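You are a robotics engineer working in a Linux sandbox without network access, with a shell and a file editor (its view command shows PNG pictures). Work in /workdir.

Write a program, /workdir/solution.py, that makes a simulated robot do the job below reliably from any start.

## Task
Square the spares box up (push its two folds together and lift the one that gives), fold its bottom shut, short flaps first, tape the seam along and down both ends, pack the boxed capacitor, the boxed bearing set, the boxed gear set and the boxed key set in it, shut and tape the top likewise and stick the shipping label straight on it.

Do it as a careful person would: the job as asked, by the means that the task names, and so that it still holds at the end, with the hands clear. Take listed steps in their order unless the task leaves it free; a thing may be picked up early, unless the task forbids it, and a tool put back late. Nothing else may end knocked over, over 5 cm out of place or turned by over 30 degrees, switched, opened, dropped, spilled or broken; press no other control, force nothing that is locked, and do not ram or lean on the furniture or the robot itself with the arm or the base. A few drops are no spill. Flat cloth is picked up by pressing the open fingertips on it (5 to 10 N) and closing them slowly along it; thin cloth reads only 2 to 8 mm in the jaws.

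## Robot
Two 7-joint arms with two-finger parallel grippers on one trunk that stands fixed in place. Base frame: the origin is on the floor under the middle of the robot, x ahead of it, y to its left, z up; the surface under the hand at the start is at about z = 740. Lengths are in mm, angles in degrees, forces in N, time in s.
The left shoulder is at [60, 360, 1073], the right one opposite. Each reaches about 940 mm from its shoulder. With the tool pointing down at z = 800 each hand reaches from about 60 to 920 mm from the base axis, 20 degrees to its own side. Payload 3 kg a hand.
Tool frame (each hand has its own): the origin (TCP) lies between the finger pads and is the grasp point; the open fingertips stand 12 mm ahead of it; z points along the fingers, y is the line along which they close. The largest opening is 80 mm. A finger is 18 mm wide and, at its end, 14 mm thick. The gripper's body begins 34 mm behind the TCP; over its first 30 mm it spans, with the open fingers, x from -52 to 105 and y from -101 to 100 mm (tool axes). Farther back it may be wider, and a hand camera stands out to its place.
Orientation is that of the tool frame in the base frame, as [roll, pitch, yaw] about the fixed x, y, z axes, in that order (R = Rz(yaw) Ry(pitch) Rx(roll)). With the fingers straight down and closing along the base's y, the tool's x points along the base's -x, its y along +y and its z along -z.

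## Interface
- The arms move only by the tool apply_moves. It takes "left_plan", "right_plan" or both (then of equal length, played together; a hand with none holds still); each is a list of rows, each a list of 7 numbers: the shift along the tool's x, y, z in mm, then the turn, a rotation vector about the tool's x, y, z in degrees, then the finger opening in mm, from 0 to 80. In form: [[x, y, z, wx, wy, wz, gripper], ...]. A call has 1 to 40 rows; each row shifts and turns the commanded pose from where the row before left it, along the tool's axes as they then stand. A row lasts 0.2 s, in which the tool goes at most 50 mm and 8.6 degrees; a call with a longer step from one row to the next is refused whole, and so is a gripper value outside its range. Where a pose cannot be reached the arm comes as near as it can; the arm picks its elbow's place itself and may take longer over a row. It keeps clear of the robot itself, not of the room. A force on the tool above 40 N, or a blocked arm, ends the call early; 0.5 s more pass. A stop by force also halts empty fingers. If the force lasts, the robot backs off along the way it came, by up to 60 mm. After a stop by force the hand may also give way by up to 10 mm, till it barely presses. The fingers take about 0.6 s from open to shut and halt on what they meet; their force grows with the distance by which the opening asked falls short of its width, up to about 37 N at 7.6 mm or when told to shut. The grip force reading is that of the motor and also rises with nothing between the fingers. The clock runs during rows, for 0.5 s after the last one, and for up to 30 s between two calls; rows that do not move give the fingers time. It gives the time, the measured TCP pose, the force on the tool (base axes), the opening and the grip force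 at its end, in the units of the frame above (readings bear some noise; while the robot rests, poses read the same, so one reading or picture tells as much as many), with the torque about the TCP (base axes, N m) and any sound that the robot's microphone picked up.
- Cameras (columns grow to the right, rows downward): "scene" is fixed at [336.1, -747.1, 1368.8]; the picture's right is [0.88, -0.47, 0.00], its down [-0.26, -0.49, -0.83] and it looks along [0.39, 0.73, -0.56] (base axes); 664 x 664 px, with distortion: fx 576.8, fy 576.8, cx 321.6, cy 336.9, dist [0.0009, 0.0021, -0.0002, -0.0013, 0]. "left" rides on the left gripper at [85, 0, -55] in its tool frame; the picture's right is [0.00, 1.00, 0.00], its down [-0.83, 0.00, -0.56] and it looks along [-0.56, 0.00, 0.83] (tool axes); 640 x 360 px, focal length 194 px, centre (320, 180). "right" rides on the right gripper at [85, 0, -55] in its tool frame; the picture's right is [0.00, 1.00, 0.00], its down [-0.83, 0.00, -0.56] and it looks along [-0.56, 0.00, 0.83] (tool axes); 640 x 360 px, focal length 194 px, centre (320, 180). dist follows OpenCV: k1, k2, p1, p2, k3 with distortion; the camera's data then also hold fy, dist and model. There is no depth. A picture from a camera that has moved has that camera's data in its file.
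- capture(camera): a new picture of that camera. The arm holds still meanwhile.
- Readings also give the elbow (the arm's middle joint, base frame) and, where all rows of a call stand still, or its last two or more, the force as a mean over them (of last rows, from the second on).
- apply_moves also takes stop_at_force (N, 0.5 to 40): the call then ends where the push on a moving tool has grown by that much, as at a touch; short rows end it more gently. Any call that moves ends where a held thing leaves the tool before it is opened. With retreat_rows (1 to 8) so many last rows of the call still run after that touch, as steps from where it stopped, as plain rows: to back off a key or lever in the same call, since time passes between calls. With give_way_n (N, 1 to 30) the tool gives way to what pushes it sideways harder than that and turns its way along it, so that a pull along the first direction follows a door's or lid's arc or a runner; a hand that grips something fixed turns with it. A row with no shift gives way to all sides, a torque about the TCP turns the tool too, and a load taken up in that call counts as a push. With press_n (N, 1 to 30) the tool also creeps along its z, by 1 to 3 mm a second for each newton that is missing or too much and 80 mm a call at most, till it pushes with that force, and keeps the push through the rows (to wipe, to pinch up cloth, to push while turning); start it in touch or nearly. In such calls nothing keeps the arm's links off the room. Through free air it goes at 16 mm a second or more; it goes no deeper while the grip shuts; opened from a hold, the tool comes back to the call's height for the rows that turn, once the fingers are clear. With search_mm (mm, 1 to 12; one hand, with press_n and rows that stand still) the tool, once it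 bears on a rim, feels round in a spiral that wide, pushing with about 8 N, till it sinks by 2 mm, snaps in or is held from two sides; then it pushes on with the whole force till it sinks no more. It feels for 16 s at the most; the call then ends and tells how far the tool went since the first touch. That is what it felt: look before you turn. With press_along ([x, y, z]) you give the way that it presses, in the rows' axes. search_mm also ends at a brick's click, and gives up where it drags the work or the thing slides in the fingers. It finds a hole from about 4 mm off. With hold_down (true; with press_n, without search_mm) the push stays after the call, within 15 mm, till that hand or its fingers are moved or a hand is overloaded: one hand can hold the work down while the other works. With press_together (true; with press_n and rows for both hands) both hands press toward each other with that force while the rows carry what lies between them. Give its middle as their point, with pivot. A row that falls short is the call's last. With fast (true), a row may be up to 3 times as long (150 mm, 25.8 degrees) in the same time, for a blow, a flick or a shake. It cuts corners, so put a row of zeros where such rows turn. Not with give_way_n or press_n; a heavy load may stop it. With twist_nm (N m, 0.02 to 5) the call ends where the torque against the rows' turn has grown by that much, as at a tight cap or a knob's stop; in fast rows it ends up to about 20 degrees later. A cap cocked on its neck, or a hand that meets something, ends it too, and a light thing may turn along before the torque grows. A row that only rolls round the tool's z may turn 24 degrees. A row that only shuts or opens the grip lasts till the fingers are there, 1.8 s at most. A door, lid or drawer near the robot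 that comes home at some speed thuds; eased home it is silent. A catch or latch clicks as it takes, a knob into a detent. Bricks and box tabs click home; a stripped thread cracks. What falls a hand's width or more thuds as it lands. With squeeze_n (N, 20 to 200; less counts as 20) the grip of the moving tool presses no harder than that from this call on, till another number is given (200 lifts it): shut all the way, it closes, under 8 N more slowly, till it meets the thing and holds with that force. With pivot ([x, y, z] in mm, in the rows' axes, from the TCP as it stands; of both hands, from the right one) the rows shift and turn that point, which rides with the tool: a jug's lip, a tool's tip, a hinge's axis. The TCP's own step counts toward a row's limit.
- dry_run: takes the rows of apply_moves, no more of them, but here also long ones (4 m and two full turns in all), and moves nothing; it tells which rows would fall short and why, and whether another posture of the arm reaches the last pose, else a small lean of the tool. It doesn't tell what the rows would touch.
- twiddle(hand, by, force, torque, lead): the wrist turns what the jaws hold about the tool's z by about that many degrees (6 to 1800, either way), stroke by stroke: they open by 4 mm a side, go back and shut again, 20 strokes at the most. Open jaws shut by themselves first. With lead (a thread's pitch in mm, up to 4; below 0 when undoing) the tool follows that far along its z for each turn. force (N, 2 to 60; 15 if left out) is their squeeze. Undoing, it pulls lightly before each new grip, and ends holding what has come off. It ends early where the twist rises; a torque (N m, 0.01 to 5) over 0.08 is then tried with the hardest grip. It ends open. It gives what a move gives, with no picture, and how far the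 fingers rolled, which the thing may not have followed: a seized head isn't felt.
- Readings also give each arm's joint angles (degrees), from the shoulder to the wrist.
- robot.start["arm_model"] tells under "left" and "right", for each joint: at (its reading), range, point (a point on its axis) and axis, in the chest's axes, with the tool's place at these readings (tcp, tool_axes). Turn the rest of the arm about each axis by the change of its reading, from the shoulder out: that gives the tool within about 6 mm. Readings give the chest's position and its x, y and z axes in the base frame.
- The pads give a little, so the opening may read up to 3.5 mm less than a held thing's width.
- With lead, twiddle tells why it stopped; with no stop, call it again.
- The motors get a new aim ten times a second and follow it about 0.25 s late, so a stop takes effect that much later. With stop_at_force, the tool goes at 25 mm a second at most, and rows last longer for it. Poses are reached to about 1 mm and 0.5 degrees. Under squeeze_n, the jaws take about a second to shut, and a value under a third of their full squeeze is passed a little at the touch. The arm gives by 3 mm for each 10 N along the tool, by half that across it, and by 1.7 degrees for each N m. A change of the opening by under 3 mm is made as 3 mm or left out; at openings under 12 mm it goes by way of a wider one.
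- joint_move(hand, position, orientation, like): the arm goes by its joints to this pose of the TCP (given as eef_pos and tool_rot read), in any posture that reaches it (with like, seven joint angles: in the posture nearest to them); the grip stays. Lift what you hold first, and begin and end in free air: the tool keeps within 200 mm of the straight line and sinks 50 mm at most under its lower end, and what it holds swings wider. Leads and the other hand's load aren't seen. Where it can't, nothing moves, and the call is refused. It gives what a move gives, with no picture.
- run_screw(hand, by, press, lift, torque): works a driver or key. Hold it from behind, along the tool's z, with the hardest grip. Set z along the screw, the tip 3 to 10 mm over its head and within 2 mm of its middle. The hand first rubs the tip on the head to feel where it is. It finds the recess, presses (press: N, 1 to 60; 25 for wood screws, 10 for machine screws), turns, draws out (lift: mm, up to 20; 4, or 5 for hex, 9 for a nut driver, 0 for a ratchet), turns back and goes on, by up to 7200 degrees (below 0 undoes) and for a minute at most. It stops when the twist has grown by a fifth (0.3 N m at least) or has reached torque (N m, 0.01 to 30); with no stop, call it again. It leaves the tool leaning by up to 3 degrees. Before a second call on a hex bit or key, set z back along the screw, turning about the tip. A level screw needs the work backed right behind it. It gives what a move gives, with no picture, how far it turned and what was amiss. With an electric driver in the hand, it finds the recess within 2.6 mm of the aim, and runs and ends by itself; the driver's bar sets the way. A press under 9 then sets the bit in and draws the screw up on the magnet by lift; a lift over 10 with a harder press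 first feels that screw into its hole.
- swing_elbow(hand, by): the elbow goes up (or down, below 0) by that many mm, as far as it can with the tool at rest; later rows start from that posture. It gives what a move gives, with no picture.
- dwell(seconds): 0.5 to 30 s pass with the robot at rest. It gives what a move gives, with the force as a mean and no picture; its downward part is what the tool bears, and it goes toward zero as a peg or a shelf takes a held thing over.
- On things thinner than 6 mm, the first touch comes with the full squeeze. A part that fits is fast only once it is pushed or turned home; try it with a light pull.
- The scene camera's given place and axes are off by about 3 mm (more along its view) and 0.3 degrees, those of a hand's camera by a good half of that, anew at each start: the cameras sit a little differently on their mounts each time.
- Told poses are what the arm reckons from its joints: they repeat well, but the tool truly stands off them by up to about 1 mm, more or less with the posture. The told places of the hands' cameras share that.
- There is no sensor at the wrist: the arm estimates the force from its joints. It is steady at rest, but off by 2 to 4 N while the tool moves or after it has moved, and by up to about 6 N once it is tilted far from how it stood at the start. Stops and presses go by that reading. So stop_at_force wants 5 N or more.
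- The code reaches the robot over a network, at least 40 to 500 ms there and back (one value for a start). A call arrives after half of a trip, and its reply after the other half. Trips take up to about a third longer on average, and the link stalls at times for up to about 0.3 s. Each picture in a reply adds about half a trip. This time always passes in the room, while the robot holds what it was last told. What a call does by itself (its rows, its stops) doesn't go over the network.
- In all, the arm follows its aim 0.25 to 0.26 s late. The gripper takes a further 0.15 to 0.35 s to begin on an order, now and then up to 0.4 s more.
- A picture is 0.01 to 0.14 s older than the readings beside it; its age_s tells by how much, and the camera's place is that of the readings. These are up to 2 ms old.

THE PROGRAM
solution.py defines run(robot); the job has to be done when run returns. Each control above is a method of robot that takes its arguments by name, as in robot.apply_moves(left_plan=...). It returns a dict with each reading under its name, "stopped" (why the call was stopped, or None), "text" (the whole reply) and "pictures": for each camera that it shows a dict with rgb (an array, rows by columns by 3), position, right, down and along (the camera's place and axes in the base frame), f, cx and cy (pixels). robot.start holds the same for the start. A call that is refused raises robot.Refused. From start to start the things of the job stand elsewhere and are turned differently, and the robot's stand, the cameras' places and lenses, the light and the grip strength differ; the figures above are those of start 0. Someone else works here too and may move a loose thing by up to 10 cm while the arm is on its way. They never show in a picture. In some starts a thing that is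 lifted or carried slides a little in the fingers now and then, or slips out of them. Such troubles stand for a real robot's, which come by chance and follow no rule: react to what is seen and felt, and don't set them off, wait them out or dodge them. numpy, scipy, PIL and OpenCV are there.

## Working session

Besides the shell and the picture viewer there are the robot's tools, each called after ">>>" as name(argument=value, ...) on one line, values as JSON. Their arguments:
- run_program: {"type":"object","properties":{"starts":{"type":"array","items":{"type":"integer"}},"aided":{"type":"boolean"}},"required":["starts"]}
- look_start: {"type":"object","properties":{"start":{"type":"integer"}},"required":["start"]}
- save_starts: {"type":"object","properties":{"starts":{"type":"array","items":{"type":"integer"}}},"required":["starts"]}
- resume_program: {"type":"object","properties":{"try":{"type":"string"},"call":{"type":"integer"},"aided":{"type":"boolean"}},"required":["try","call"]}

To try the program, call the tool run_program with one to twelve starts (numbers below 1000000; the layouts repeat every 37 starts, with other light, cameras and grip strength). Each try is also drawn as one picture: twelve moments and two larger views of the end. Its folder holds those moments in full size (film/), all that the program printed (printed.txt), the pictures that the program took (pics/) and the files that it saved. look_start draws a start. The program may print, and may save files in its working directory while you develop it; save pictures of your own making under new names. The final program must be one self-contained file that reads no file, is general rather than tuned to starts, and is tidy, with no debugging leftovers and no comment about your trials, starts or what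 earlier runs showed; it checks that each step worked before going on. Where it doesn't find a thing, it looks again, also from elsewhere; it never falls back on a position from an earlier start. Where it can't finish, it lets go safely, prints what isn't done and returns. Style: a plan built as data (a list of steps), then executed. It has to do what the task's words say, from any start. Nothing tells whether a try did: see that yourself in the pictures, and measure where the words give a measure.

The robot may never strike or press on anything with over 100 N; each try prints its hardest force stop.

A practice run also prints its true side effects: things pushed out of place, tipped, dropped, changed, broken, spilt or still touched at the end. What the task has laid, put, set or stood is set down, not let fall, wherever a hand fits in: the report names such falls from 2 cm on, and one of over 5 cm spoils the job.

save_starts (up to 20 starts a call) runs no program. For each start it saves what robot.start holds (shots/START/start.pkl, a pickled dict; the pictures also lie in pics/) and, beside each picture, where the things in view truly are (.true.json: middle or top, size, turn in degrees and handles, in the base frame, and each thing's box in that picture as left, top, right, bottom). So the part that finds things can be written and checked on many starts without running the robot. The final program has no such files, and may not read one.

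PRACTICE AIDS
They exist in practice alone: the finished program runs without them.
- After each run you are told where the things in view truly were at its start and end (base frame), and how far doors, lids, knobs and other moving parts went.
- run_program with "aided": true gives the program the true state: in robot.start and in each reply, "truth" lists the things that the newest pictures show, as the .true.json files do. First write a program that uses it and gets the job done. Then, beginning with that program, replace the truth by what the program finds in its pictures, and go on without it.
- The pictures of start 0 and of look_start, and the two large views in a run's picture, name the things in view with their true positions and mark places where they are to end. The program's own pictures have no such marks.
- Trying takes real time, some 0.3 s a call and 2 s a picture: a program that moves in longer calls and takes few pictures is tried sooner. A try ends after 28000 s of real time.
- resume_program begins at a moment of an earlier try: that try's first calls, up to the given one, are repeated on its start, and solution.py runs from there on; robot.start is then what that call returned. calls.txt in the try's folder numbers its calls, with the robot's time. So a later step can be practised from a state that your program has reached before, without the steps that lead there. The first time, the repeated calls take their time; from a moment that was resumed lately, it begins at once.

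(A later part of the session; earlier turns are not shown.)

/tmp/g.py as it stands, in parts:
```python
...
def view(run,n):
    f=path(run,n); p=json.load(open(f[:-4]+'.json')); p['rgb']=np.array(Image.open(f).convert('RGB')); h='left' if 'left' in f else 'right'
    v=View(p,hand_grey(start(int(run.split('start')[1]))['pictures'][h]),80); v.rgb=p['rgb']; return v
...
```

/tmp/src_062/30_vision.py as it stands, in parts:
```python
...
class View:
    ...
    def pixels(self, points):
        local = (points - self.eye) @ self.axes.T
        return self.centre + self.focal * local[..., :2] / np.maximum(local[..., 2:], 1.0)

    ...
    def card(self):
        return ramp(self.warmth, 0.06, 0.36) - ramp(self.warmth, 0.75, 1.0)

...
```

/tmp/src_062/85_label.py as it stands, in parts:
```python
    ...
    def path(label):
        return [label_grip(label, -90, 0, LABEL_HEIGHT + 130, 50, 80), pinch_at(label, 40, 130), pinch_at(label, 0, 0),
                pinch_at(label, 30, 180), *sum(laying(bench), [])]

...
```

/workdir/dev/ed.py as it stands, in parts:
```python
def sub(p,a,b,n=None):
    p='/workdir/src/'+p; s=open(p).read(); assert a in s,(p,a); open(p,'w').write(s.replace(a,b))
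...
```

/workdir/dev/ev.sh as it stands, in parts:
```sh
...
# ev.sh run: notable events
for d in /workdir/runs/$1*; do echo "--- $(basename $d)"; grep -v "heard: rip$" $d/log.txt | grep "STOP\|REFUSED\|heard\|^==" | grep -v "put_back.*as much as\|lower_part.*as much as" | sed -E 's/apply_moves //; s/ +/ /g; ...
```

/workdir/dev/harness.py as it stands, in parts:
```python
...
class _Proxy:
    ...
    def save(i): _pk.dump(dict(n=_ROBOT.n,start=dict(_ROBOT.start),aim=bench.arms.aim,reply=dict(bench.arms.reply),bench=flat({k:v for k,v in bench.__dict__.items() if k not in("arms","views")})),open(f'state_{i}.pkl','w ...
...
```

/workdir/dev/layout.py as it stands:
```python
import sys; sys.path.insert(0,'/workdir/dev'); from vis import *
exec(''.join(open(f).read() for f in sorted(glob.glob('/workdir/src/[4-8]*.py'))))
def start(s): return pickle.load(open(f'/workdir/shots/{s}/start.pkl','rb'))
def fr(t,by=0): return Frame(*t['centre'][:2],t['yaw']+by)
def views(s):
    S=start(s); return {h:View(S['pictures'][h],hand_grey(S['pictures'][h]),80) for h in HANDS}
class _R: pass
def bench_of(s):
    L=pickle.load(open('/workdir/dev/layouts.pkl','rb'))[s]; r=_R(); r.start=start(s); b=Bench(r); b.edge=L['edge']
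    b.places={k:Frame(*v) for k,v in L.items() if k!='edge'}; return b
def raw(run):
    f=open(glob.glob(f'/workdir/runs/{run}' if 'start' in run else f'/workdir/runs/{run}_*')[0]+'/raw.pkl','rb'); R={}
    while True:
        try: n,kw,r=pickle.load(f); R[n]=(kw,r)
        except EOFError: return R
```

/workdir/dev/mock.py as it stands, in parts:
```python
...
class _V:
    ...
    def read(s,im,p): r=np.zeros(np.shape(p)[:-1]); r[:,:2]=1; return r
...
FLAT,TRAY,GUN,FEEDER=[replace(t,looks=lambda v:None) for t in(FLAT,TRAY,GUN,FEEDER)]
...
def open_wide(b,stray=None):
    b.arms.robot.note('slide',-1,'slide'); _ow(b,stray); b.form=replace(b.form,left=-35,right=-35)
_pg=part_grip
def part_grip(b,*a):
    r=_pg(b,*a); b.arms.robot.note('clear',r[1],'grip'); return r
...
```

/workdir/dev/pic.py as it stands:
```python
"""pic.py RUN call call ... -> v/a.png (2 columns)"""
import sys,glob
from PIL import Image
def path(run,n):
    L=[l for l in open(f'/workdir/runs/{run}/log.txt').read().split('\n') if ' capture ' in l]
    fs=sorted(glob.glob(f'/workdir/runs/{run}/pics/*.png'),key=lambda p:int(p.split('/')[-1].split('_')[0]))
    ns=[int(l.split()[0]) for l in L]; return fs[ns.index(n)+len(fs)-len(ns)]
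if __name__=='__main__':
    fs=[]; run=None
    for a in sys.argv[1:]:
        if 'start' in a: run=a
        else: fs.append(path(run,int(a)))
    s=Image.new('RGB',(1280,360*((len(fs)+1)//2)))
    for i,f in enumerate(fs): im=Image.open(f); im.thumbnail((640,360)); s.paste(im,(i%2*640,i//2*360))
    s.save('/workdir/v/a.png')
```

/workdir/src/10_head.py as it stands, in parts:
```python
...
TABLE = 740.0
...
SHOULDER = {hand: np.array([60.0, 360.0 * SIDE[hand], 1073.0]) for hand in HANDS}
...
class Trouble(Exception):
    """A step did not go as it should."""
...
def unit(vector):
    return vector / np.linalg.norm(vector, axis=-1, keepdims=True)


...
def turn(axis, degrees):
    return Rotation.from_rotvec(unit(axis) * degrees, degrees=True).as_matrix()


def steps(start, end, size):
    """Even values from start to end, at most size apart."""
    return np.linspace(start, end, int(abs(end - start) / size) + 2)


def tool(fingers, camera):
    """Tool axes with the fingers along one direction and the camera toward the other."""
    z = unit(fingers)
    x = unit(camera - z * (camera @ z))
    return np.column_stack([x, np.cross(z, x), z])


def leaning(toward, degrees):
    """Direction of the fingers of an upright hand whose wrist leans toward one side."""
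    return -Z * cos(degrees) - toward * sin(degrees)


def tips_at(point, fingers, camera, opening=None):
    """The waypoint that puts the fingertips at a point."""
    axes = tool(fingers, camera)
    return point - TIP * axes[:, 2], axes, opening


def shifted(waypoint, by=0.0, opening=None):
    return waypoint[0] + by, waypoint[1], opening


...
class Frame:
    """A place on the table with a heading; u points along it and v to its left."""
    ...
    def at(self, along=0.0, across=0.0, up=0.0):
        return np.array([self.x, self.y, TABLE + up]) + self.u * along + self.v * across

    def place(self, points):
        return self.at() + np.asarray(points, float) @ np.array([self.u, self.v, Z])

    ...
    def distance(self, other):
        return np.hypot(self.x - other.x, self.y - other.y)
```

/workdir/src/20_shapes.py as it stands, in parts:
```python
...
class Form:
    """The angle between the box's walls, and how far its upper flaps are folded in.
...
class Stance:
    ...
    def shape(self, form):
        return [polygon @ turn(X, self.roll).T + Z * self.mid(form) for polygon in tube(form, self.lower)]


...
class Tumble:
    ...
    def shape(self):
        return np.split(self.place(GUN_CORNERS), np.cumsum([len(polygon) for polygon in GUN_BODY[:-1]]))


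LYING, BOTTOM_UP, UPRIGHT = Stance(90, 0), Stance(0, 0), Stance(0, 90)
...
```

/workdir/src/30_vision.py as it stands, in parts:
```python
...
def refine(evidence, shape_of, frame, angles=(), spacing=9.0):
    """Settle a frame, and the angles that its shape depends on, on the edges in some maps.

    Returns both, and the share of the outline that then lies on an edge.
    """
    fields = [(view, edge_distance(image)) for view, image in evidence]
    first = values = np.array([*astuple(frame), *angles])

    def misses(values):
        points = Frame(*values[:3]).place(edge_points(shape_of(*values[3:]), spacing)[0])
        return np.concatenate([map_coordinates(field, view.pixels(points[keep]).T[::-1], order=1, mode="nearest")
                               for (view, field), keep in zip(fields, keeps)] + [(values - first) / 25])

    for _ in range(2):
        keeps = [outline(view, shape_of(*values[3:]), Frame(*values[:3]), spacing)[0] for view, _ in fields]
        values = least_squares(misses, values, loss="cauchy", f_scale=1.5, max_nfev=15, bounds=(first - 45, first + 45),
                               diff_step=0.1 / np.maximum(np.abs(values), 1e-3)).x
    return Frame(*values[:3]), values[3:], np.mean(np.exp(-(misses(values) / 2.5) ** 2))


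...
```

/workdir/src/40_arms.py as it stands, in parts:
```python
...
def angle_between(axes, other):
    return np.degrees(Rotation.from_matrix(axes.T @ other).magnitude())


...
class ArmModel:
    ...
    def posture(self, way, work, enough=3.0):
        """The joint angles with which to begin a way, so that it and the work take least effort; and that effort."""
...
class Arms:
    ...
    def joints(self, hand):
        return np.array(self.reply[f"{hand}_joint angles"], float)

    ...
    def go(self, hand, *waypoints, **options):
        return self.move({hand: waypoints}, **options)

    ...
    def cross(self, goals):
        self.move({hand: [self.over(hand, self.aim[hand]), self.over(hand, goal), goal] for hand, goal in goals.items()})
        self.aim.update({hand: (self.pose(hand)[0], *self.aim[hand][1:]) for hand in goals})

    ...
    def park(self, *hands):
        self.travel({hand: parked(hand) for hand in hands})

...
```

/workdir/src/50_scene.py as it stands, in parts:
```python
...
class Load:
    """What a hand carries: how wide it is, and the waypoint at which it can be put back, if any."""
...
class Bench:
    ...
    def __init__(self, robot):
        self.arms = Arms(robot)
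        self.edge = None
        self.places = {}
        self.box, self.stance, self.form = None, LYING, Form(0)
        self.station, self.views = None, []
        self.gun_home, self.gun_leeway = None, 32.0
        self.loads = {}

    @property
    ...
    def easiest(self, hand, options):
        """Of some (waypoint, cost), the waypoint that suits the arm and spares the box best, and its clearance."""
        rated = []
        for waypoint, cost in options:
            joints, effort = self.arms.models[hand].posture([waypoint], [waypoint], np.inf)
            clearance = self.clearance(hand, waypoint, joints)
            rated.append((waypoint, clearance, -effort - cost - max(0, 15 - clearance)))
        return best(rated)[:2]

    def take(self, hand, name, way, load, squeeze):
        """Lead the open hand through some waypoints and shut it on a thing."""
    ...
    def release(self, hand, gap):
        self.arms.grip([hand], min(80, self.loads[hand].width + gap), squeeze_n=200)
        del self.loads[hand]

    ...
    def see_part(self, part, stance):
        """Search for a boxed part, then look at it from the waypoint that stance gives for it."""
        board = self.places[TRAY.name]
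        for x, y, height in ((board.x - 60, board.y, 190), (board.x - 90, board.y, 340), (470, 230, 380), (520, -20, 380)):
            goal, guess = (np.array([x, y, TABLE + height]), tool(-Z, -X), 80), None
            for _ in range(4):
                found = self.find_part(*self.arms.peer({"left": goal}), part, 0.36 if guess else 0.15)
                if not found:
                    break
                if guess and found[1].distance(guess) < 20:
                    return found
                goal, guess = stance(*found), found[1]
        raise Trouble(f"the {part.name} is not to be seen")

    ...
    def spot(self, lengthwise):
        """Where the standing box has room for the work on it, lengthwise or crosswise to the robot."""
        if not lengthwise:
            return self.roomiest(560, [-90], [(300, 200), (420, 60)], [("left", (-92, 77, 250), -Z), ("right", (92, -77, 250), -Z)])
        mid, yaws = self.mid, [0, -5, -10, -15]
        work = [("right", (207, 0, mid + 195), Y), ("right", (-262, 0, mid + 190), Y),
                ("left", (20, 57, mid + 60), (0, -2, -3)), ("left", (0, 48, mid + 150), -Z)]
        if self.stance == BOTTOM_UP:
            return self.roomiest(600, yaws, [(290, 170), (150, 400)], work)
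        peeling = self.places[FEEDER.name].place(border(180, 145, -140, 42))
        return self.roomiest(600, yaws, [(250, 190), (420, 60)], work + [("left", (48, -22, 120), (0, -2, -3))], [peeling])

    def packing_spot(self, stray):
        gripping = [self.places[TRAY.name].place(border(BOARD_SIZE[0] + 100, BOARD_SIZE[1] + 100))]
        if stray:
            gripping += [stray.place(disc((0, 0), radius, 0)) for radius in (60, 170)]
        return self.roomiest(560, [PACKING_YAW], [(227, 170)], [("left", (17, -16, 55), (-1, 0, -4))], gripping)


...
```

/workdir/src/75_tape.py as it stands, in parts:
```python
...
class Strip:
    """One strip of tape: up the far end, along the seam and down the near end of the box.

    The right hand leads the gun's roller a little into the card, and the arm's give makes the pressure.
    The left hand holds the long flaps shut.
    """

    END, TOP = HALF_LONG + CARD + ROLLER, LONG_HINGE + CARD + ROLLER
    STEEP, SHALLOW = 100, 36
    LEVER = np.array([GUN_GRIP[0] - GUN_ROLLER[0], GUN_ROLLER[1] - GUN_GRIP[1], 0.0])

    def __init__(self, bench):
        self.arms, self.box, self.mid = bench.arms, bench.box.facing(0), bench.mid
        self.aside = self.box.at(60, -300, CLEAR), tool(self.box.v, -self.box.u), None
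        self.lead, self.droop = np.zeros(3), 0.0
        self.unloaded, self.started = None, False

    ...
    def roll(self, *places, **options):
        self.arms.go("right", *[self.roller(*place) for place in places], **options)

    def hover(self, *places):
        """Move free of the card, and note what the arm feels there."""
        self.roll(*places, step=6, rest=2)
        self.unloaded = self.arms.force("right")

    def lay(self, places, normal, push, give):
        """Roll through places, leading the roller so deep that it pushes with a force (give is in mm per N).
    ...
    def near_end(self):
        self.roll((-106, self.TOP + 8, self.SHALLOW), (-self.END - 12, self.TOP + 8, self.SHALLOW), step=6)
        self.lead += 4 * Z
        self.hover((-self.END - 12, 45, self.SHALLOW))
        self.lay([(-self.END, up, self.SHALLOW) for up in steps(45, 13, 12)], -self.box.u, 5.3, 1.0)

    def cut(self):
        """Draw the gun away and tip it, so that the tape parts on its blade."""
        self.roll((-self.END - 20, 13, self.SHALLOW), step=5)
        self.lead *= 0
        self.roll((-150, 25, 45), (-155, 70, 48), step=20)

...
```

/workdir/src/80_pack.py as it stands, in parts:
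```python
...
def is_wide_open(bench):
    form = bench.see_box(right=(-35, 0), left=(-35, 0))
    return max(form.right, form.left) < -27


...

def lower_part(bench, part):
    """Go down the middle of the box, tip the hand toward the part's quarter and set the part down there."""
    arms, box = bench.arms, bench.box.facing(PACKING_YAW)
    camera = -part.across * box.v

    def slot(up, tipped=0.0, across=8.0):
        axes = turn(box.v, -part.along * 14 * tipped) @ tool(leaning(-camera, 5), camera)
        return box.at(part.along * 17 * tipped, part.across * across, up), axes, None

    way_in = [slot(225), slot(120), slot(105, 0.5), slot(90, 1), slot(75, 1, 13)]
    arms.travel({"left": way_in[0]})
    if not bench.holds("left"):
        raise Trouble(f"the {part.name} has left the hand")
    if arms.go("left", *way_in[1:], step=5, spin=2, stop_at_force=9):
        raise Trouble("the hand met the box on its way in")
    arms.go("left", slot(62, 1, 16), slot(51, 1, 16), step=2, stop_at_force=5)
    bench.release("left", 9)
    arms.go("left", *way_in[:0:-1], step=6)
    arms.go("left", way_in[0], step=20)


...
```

```bash
cd /workdir && python3 - <<'E'
import sys; sys.path.insert(0,'/workdir/dev'); from layout import *
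run='066_start0'; R=raw(run); L={int(l.split()[0]):l for l in open(f'/workdir/runs/{run}/log.txt') if l[0].isdigit()}
last=None
for n in sorted(R):
    kw,r=R[n]
    if 272<=n<=282 or 326<=n<=340:
        T={t['name']:t for t in r.get('truth',[])}; t=T.get('boxed key set')
        print(n,r['time'],L[n].split()[3][:34],np.round(r['left_eef_pos']),np.round(r['left_tool_rot']),r['left_width'],r['left_gripper_force'],np.round(r['left_joint angles']).astype(int),r.get('heard') or '',t and (t['centre'],t['yaw'],t.get('tilt')))
E
```

```text
272 630.7 take:871<take_part:1673<pack:1700 [720. 313. 780.] [-180.   -5.  171.] 59.8 0.0 [ 2 46  3 95 -3 45 -3]  ([739.0, 310.0, 765.0], -9.0, 0)
273 633.2 grip:721<take:873<take_part:1673 [720. 313. 780.] [-180.   -5.  171.] 34.9 17.6 [ 2 46  3 95 -3 45 -3]  ([739.0, 310.0, 765.0], -9.0, 0)
274 634.6 take_part:1674<pack:1700<outcome:1 [720. 313. 839.] [-180.   -5.  171.] 34.9 17.4 [ 2 39  3 96 -3 50 -3]  ([739.0, 310.0, 824.0], -9.0, 0)
275 637.1 cross:748<travel:770<peer:789 [720. 313. 839.] [-180.   -5.  171.] 34.9 17.0 [ 2 39  3 96 -3 50 -3]  ([739.0, 310.0, 824.0], -9.0, 0)
277 640.8 cross:748<travel:770<park:784 [720. 313. 839.] [-180.   -5.  171.] 34.9 16.8 [ 2 39  3 96 -3 50 -3]  ([739.0, 309.0, 824.0], -9.0, 0)
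278 642.5 rise:732<travel:768<lower_part:168 [ 720.  313. 1059.] [-180.   -5.  171.] 34.9 17.5 [ 1 24  4 86 -2 75 -4]  ([739.0, 310.0, 1044.0], -9.0, 0)
279 644.4 swing:737<travel:769<lower_part:16 [ 661.  166. 1062.] [-179.   -3.  118.] 20.2 0.2 [  5  17  14  97  -6  69 -41] thud ([648.0, 133.0, 758.0], -43.0, 20)
280 647.7 cross:748<travel:770<peer:789 [ 537.   96. 1108.] [180.  -0.  90.] 79.6 0.0 [  8  -2  21 115   0  67 -61]  ([648.0, 133.0, 758.0], -43.0, 20)
327 760.9 take_part:1672<pack:1700<outcome:1 [665. 125. 802.] [-179.   -5.  -42.] 60.1 0.1 [ 80  77 -72 102  84  67 118]  ([648.0, 133.0, 758.0], -43.0, 20)
328 763.7 take:871<take_part:1673<pack:1700 [665. 124. 768.] [-179.   -5.  -42.] 60.1 0.0 [ 78  78 -69 100  86  64 118]  ([648.0, 133.0, 758.0], -43.0, 20)
329 766.4 grip:721<take:873<take_part:1673 [665. 124. 768.] [-179.   -5.  -42.] 37.1 17.8 [ 78  79 -69 100  87  65 118]  ([651.0, 136.0, 759.0], -41.0, 13)
330 767.9 take_part:1674<pack:1700<outcome:1 [664. 123. 828.] [-179.   -5.  -42.] 37.1 16.8 [ 82  82 -79 102  88  75 119]  ([651.0, 135.0, 819.0], -41.0, 13)
331 770.5 cross:748<travel:770<peer:789 [664. 123. 828.] [-179.   -5.  -42.] 37.1 17.7 [ 82  82 -79 102  88  75 119]  ([651.0, 135.0, 819.0], -41.0, 13)
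333 772.8 cross:748<travel:770<park:784 [664. 122. 828.] [-179.   -5.  -42.] 37.1 17.5 [ 82  82 -79 102  88  75 119]  ([651.0, 135.0, 819.0], -41.0, 13)
334 773.7 rise:732<travel:768<lower_part:168 [664. 122. 857.] [-179.   -5.  -42.] 37.1 17.3 [ 84  85 -85 103  90  81 119]  ([650.0, 134.0, 848.0], -41.0, 13)
335 774.6 travel:774<lower_part:1687<pack:17 [663. 120. 887.] [-179.   -5.  -42.] 37.1 17.6 [ 84  83 -87 103  88  83 119]  ([650.0, 133.0, 878.0], -41.0, 12)
336 777.5 swing:737<travel:777<lower_part:16 [591. 298. 839.] [-179.   -5.  -79.] 24.1 0.1 [ 75  54 -71 126  73  58  61]  ([589.0, 299.0, 765.0], -95.0, 0)
337 779.2 grip:721<get_clear:1851<outcome:18 [592. 295. 839.] [-179.   -5.  -79.] 43.9 0.1 [ 75  54 -71 126  73  58  61]  ([589.0, 299.0, 765.0], -95.0, 0)
338 780.2 get_clear:1855<outcome:1870<attemp [591. 297. 869.] [-179.   -5.  -79.] 43.9 0.0 [ 78  52 -75 126  70  59  62]  ([589.0, 299.0, 765.0], -95.0, 0)
339 781.9 rise:732<get_clear:1856<outcome:18 [ 592.  297. 1060.] [-179.   -5.  -79.] 43.9 0.1 [  90   46 -100  120   52   77   72]  ([589.0, 299.0, 765.0], -95.0, 0)
340 783.6 travel:774<peer:789<views_of:903 [ 470.  337. 1100.] [-179.   -6.  -79.] 43.9 0.0 [ 110   54 -125  138   48   84   65]  ([589.0, 299.0, 765.0], -95.0, 0)
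```

```bash
cd /workdir && grep -H "left the tool" runs/0[4-6]*/log.txt | grep -v "take_label" | sed -E 's/runs\///; s/\/log.txt//; s/\| l .* STOP/STOP/' | cut -c1-130; echo; for d in runs/057* runs/066*; do echo -n "$(basename $d):$(grep -c 'joint_move.*lower_part' $d/log.txt)/$(grep -c 'cross.*lower_part' $d/log.txt) "; done
```

```text
056_start4:150 t369.5 apply_moves far_end:1248<tape_seam:1290<succeeds:1515 STOP stopped in row 37 (right hand): the held thing le
056_start4:      >> stopped in row 37 (right hand): the held thing left the tool; the commanded pose is now the measured one
057_start15:202 t508.2 joint_move swing:683<travel:715<lower_part:1476 STOP stopped (left hand): the held thing left the tool; the
057_start15:      >> stopped (left hand): the held thing left the tool; the commanded pose is now the measured one
057_start18:      >> stopped in row 11 (right hand): the held thing left the tool; the commanded pose is now the measured one
057_start4:279 t665.9 joint_move swing:683<travel:715<lower_part:1476 STOP stopped (left hand): the held thing left the tool; the 
057_start4:      >> stopped (left hand): the held thing left the tool; the commanded pose is now the measured one
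057_start5:97 t239.7 apply_moves far_end:1365<tape_seam:1407<outcome:1639 STOP stopped in row 5 (right hand): the held thing left 
057_start5:      >> stopped in row 5 (right hand): the held thing left the tool; the commanded pose is now the measured one
060_start31:      >> stopped in row 6 (right hand): the held thing left the tool; the commanded pose is now the measured one
060_start31:      >> stopped in row 11 (right hand): the held thing left the tool; the commanded pose is now the measured one
060_start31:      >> stopped in row 6 (right hand): the held thing left the tool; the commanded pose is now the measured one
061_start31:      >> stopped in row 2 (right hand): the held thing left the tool; the commanded pose is now the measured one
066_start0:279 t644.4 joint_move swing:737<travel:769<lower_part:1687 STOP stopped (left hand): the held thing left the tool; the 
066_start0:      >> stopped (left hand): the held thing left the tool; the commanded pose is now the measured one
066_start0:336 t777.5 joint_move swing:737<travel:777<lower_part:1687 STOP stopped (left hand): the held thing left the tool; the 
066_start0:      >> stopped (left hand): the held thing left the tool; the commanded pose is now the measured one
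066_start8:      >> stopped in row 4 (right hand): the held thing left the tool; the commanded pose is now the measured one

057_start13:0/0 057_start14:0/4 057_start15:2/3 057_start18:3/4 057_start21:0/0 057_start31:3/4 057_start4:2/3 057_start5:0/0 066_start0:3/3 066_start1:2/4 066_start13:0/0 066_start2:0/4 066_start3:0/0 066_start6:2/4 066_start7:2/4 066_start8:2/4 
```

```bash
cd /workdir && python3 - <<'E'
import sys; sys.path.insert(0,'/workdir/dev'); from layout import *
for d in sorted(glob.glob('runs/057*')+glob.glob('runs/066*')):
    run=d.split('/')[1]; R=raw(run); L={int(l.split()[0]):l for l in open(f'{d}/log.txt') if l[0].isdigit()}
    def rel(r):
        ax=Rotation.from_euler('xyz',r['left_tool_rot'],degrees=True).as_matrix(); p=np.array(r['left_eef_pos'])
        c=[(np.linalg.norm(np.array(t['centre'])-p),t) for t in r.get('truth',[]) if t['name'].startswith('boxed')]
        if not c: return None
        dd,t=min(c,key=lambda o:o[0]); return (t['name'][6:9],(np.array(t['centre'])-p)@ax,t.get('tilt')) if dd<60 else None
    ks=sorted(R); out=[]
    for i,n in enumerate(ks):
        if 'joint_move' in L[n] and 'lower_part' in L[n]:
            a,b=R[ks[i-1]][1],R[n][1]; ra,rb=rel(a),rel(b); dj=np.abs(np.subtract(a['left_joint angles'],b['left_joint angles'])).max()
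            out.append(f"{ra and ra[0]} {dj:.0f}deg/{b['time']-a['time']:.1f}s w{a['left_width']}>{b['left_width']} f{a['left_gripper_force']:.0f}>{b['left_gripper_force']:.0f} "+(f"d{np.linalg.norm(ra[1]-rb[1]):.1f} t{rb[2]}" if ra and rb else 'LOST'))
    if out: print(run,' | '.join(out))
E
grep -h "side effects" runs/057_start4/*.txt runs/057_start15/*.txt 2>/dev/null | head -3
```

```text
057_start15 cap 108deg/3.4s w40.6>26.1 f17>0 LOST | cap 215deg/6.1s w40.6>40.6 f17>17 d0.4 t0
057_start18 cap 71deg/2.6s w40.5>40.5 f18>17 d0.7 t0 | bea 102deg/3.3s w39.4>39.4 f18>17 d0.3 t0 | key 118deg/3.7s w34.7>34.7 f18>18 d1.3 t0
057_start31 cap 157deg/4.8s w41.6>41.6 f16>16 d1.0 t6 | gea 164deg/4.9s w47.0>47.0 f16>16 d0.7 t0 | key 28deg/1.7s w34.9>34.9 f16>16 d0.8 t0
057_start4 bea 130deg/4.0s w39.5>39.5 f18>17 d1.0 t0 | key 68deg/2.7s w35.0>23.4 f17>0 LOST
066_start0 bea 82deg/2.8s w39.6>39.6 f18>18 d1.4 t0 | key 37deg/1.9s w34.9>20.2 f18>0 LOST | key 58deg/2.9s w37.1>24.1 f18>0 LOST
066_start1 bea 96deg/3.2s w39.6>39.6 f18>18 d0.6 t0 | key 114deg/3.8s w34.8>34.8 f17>18 d0.3 t0
066_start6 bea 88deg/2.9s w39.5>39.5 f18>18 d0.4 t0 | key 104deg/3.3s w34.8>34.8 f19>18 d0.5 t0
066_start7 bea 139deg/4.4s w40.1>40.1 f18>19 d1.1 t6 | key 139deg/4.3s w34.7>34.7 f17>17 d0.6 t0
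066_start8 bea 113deg/3.8s w39.6>39.6 f18>18 d2.0 t0 | key 129deg/4.3s w34.8>34.8 f18>17 d2.0 t0
```

```bash
cd /workdir && awk '/^286 /,/^327 /' runs/066_start0/log.txt | grep -E "capture|refined|joint_move|>>" | sed -E 's/look:[0-9]+<peer:[0-9]+<//; s/\| r .*//; s/ +/ /g' | awk '/refined/{q=$NF; if(substr(q,2)+0>best){best=substr(q,2)+0; b=$0}; next}{if(b)print "    "b; b=""; best=0; print}' | cut -c1-130 | head -50
```

```text
287 t661.9 capture see_part:959 left
     fit refined [646. 138.1 -36.2] [] q0.64
289 t667.3 capture see_part:959 left
     fit refined [646.2 133.3 -19.3] [] q0.65
291 t673.1 capture see_part:959 left
     fit refined [649.7 143.1 -38.1] [] q0.64
293 t678.5 capture see_part:959 left
     fit refined [649.1 129.8 -41.8] [] q0.81
294 t684.5 joint_move swing:737<travel:769<travel_both:781 | l [ 469.2 226.6 1120. ] F[0.4 0.3 1. ] w79.6 
305 t719.3 joint_move swing:737<travel:769<peer:789 | l [ 530.1 20.5 1058.7] F[0.5 0.7 0.3] w44.3 
307 t722.3 capture views_of:903 left
308 t722.3 capture views_of:903 right
     fit refined [ 530.6 -150.6 -31.2] [ 91.1 0.1 -34.2 -33.2] q0.85
311 t728.8 capture see_part:959 left
     fit refined [633.9 146.1 44.8] [] q0.68
313 t732.4 capture see_part:959 left
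     fit refined [646.4 132.4 -43. ] [] q0.83
315 t736.4 capture see_part:959 left
     fit refined [634. 146.3 42.7] [] q0.65
320 t744.4 capture views_of:903 left
321 t744.4 capture views_of:903 right
     fit refined [ 530.2 -150.6 -30.9] [ 91. 0.2 -31. -33.6] q0.87
324 t751.7 capture see_part:959 left
     fit refined [636.7 144.7 62.8] [] q0.71
326 t756.5 capture see_part:959 left
```

```bash
cd /workdir && grep -E "refined|capture" runs/066_start3/log.txt | tail -8 | cut -c1-100; cat > /tmp/b.py <<'E'
exec(open('/tmp/g.py').read().split("def settle")[0])
run=sys.argv[1]; ns=list(map(int,sys.argv[2:4])); fr=Frame(*map(float,sys.argv[4:7])); form=Form(*map(float,sys.argv[7:11])); ims=[]
for n in ns:
    v=view(run,n); im=v.rgb.copy(); m=(np.dstack([v.card()]*3)*255).astype(np.uint8)
    for P in UPRIGHT.shape(form): cv2.polylines(m,[np.round(v.pixels(fr.place(P))).astype(np.int32)],True,(255,0,0),1)
    ims.append(np.hstack([im,m]))
Image.fromarray(np.vstack(ims)).save('v/a.png')
E
python3 /tmp/b.py 066_start3 223 224 560 1 -31 92 2 -20 -35
```

```text
      fit refined [559.8  -0.7 -30.9] [ 91.6   2.1 -20.  -34.7] q0.77
      fit refined [560.4   0.5 -31.1] [ 91.8   2.1 -22.2 -33.9] q0.66
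223 t498.4 capture look:669<peer:790<views_of:903 left
224 t498.4 capture look:669<peer:790<views_of:903 right
      fit refined [560.9   1.3 -31.1] [ 92.    1.8 -35.6 -34.4] q0.76
      fit refined [561.1   2.8 -31.1] [ 92.    1.7 -36.7 -33.3] q0.67
      fit refined [560.1   0.5 -30.8] [ 91.6   2.  -19.6 -35.3] q0.76
      fit refined [559.9   0.8 -30.8] [ 91.8   1.8 -20.  -35.2] q0.76
```

View /workdir/v/a.png

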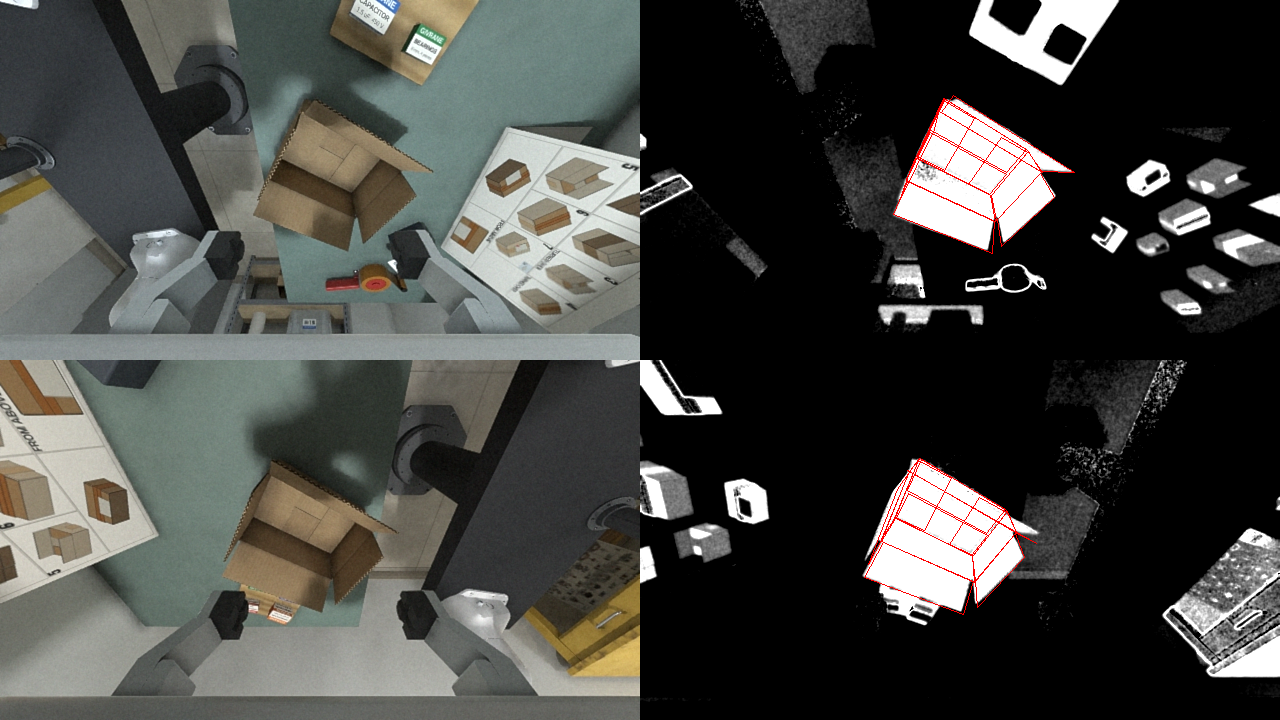

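```bash
cd /workdir && python3 - <<'E'
import sys; sys.path.insert(0,'/workdir/dev'); from layout import *
for d in sorted(glob.glob('runs/066*')):
    run=d.split('/')[1]; R=raw(run); L={int(l.split()[0]):l for l in open(f'{d}/log.txt') if l[0].isdigit()}; out=[]
    for n in sorted(R):
        if 'release' in L[n] and 'lower_part' in L[n]:
            r=R[n-1][1]; r0=R[n-2][1]; p=np.array(r['left_eef_pos']); c=[(np.linalg.norm(np.array(t['centre'])-p),t) for t in r.get('truth',[]) if t['name'].startswith('boxed')]
            t=min(c,key=lambda o:o[0])[1] if c else None
            out.append(f"{p[2]-740:.0f}{'S' if r['stopped'] else ''} "+(f"{t['name'][6:9]}{t['centre'][2]-740:.0f}" if t else '')+(f" dF{np.round(np.subtract(r['left_ft_force'],r0['left_ft_force']))}" if r['stopped'] else ''))
    print(run[4:],' | '.join(out))
E
```

```text
start0 50 cap34 | 50 bea34 | 57S gea37 dF[-1.  1.  1.]
start1 50 cap34 | 50 bea36 | 56S gea37 dF[1. 2. 1.] | 52 key38
start13 
start2 50 cap34 | 51 bea37 | 56S gea36 dF[-1.  0.  3.] | 52S key37 dF[-1. -2.  1.]
start3 
start6 52 cap37 | 50 bea35 | 57S gea40 dF[1. 0. 2.] | 53S key38 dF[1. 0. 1.]
start7 49 cap33 | 50 bea36 | 57S gea38 dF[ 0. -1. -1.] | 53S key39 dF[0. 2. 1.]
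start8 52 cap35 | 68S bea52 dF[-2. -1. -0.] | 57S gea38 dF[-0. -1.  2.] | 52S key38 dF[ 1. -2.  2.]
```

```bash
cd /workdir && cat > /tmp/p.py <<'E'
from ed import *
sub('75_tape.py','STEEP, SHALLOW = 100, 36','STEEP, SHALLOW, FLAT = 100, 36, 20')
sub('75_tape.py','''        self.hover((-self.END - 12, 45, self.SHALLOW))
        self.lay([(-self.END, up, self.SHALLOW) for''','''        self.hover((-self.END - 12, self.TOP, self.FLAT), (-self.END - 12, 45, self.FLAT))
        self.lay([(-self.END, up, self.FLAT) for''')
sub('75_tape.py','self.roll((-self.END - 20, 13, self.SHALLOW), step=5)','self.roll((-self.END - 12, 13, self.FLAT), step=5)')
sub('50_scene.py','("right", (-262, 0, mid + 190), Y)','("right", (-286, 0, mid + 140), Y)')
sub('80_pack.py','max(form.right, form.left) < -27','max(form.right, form.left) < -14')
sub('80_pack.py','''    arms.go("left", slot(62, 1, 16), slot(51, 1, 16), step=2, stop_at_force=5)
''','''    for _ in range(2):
        if arms.aim["left"][0][2] > TABLE + 62:
            arms.go("left", slot(62, 1, 16), slot(51, 1, 16), step=2, stop_at_force=5)
''')
sub('50_scene.py','''            joints, effort = self.arms.models[hand].posture([waypoint], [waypoint], np.inf)
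            clearance = self.clearance(hand, waypoint, joints)
            rated.append((waypoint, clearance, -effort - cost - max(0, 15 - clearance)))''','''            joints, effort = self.arms.models[hand].posture([waypoint], [waypoint], np.inf)
            clearance = self.clearance(hand, waypoint, joints)
            rated.append((waypoint, clearance, -effort - 10 * max(0, effort - 4) - cost - max(0, 15 - clearance)))''')
sub('50_scene.py','found[1].distance(guess) < 20:','found[1].distance(guess) < 25:')
sub('50_scene.py','''        self.loads = {}
''','''        self.loads, self.slots = {}, {}
''')
cut('80_pack.py','def part_grip','def lower_part','''def part_grip(bench, carton, place, deep=False):
    """The waypoint that holds a carton by its upper edges near one end, or deep, and its clearance from the box."""
    (length, _, height), inward = carton.size, unit((SHOULDER["left"] - place.at()) * (1, 1, 0))
    up, ahead = (max(7, height - 25), 0) if deep else (height - 10, length / 2 - 10)
    options = []
    for camera, lean in product((place.u, -place.u), (0, 7, 14, 21)):
        axes = turn(np.cross(Z, inward), lean) @ tool(leaning(-camera, 5), camera)
        grip = tips_at(place.at(up=carton.foot + up) + camera * ahead, axes[:, 2], axes[:, 0])
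        options.append((grip, lean / 3 + angle_between(bench.arms.aim["left"][1], axes) / 30))
    return bench.easiest("left", options)


def approach_part(bench, carton, place):
    """The waypoint from which to look at a carton. If the box is in the way, it is first slid aside."""
    if part_grip(bench, carton, place)[1] < -8 and bench.packing_spot(place).distance(bench.box) > 20:
        open_wide(bench, place)
        is_wide_open(bench)
        bench.arms.park("right")
    return shifted(part_grip(bench, carton, place)[0], 120 * Z, 80)


def fetch_part(bench, part):
    """A part that has been in the hand before may lie askew: take it deep and set it down flat where it first lay."""
    arms = bench.arms
    carton, place = bench.see_part(part, partial(approach_part, bench))
    grip, way = part_grip(bench, carton, place, True)[0], bench.slots[part.name] - place.at(up=carton.foot)
    arms.go("left", shifted(grip, 45 * Z, min(80, carton.size[1] + 34)), step=25)
    arms.go("left", grip, step=3, stop_at_force=7)
    arms.grip(["left"], 0, squeeze_n=20)
    if arms.width("left") < 20:
        raise Trouble(f"the hand missed the {part.name}")
    grip, home = arms.aim["left"], shifted(arms.aim["left"], way)
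    bench.loads["left"] = Load(arms.width("left") + 1, home)
    free = all(bench.clearance("left", shifted(grip, share * way + 55 * Z), arms.joints("left")) > -8
               for share in steps(0.2, 1, 0.2))
    lift = (55 if free else 220) * Z
    arms.go("left", shifted(grip, lift), shifted(home, lift), shifted(home, 15 * Z), step=12)
    arms.go("left", shifted(home, -15 * Z), step=3, stop_at_force=7)
    bench.release("left", 20)
    arms.go("left", shifted(arms.aim["left"], 70 * Z), step=20)


def take_part(bench, part):
    arms = bench.arms
    if part.name in bench.slots:
        fetch_part(bench, part)
    carton, place = bench.see_part(part, partial(approach_part, bench))
    grip, width = part_grip(bench, carton, place)[0], carton.size[1]
    arms.go("left", shifted(grip, 35 * Z, min(80, width + 24)), step=25)
    bench.slots.setdefault(part.name, place.at(up=carton.foot))
    bench.take("left", part.name, [grip], Load(width, grip), 20)
    arms.go("left", shifted(grip, 60 * Z), step=15)


''')
E
PYTHONPATH=dev python3 /tmp/p.py; dev/build.sh dev; OMP_NUM_THREADS=1 timeout 570 python3 dev/mock.py 2>&1 | tail -45 | cut -c1-170
```

```text
board 1 l:open_box n1 0@21
body 2 l:swing<travel n1 60@23
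body 2 l:travel<stand_box n1 83@3
body 24 r:lay_label<stick_label n1 54@25
clear 12 grip n3 -6@14 1@14 12@33
feeder 10 r:turn_over n1 3@13
gun 1 r:open_box hand n3 0@13 3@18 5@34
gun 10 r:turn_over hand n1 8@18
joint 8 r:near_end<tape_seam q4 n3 0@18 4@0 4@13
joint 8 r:near_end<tape_seam q5 n2 1@9 2@5
joint 21 r:near_end<tape_seam q5 n1 1@7
joint 23 r:take_label q6 n1 0@25
joint 24 r:lay_label<stick_label q6 n1 0@25
miss 23 r:take_label n1 -9@25
miss 24 r:lay_label<stick_label n1 -226@25
shelf 8 r:bring_gun<tape_seam n2 -4@13 11@21
shelf 21 r:bring_gun<tape_seam n1 3@13
stretch 12 l:take<take_part n3 5@14 7@14 7@35
stretch 24 l:lay_label<stick_label n1 5@31
```

```bash
cd /workdir && python3 - <<'E'
import sys; sys.path.insert(0,'/workdir/dev'); from layout import *
for d in sorted(glob.glob('runs/066*')):
    run=d.split('/')[1]; R=raw(run); L={int(l.split()[0]):l for l in open(f'{d}/log.txt') if l[0].isdigit()}
    print(run,[R[n][1]['right_gripper_force'] for n in R if 'grip' in L[n] and 'take_flaps' in L[n]][:3],[R[n][1]['right_gripper_force'] for n in R if 'grip' in L[n] and 'take_gun' in L[n]])
E
grep -n "_width" dev/mock.py | cut -c1-260; OMP_NUM_THREADS=1 timeout 570 python3 dev/mlabel.py t 25 2>&1 | tail -30 | cut -c1-170
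```

```text
066_start0 [36.9, 36.8, 36.6] [36.8]
066_start1 [25.7, 25.5, 25.8] [26.7, 26.2]
066_start13 [19.8, 20.0] [20.0, 19.9, 20.3]
066_start2 [39.4, 38.8, 38.7] [38.6, 38.8]
066_start3 [34.3, 34.3, 34.0] [33.8]
066_start6 [23.4, 23.7, 23.8] [24.4, 24.7, 24.2]
066_start7 [40.9, 41.6, 40.9] [40.9, 41.2]
066_start8 [23.0, 23.1, 23.2] [23.4, 23.0]
33:        for h in HANDS: r.update({h+'_eef_pos':s.p[h][0],h+'_tool_rot':Rotation.from_matrix(s.p[h][1]).as_euler('xyz',degrees=True),h+'_joint angles':s.q[h],h+'_width':s.p[h][2],h+'_ft_force':np.zeros(3)})
start 25 feeder [ 854. -305.  -11.] box (np.float64(590.0), 15, 0)
  a [ 766 -288  945] [ 23  29 -22 113 -41   2 -32] 0
  a [ 779 -290  870] [ 35  46 -38 108 -43 -12 -18] 0
  a [ 807 -296  817] [ 30  56 -35  98 -41 -13 -17] 0
  a [ 807 -296  819] [ 30  55 -35  98 -41 -13 -17] 0
  a [ 809 -296  825] [ 29  54 -34  98 -42 -12 -17] 0
  a [ 812 -297  832] [ 28  53 -33  98 -42 -11 -18] 0
  a [ 813 -297  836] [ 27  52 -32  98 -43 -10 -18] 0
  a [ 813 -297  838] [ 27  52 -32  98 -43 -10 -18] 0
  a [ 813 -297  890] [ 24  44 -27 101 -46  -5 -22] 0
  a [ 777 -290  995] [ 21  25 -21 111 -47   4 -28] 0
  a [ 570  -17 1017] [ 32   8   3 122 -21  36 -39] 0
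  a [583 -17 952] [ 42  15  -8 124 -92  23  28] 0
  a [552 -17 882] [ 42  21  -8 125 -94  20  34] 0
  a [526 -17 903] [ 43  15  -7 130 -92  22  32] 0
  a [460 -17 997] [ 46  -4  -4 142 -73  29  15] 0
  a [ 470 -440 1100] [ 42 -36 -46 138 -27  71 -79] 0
```

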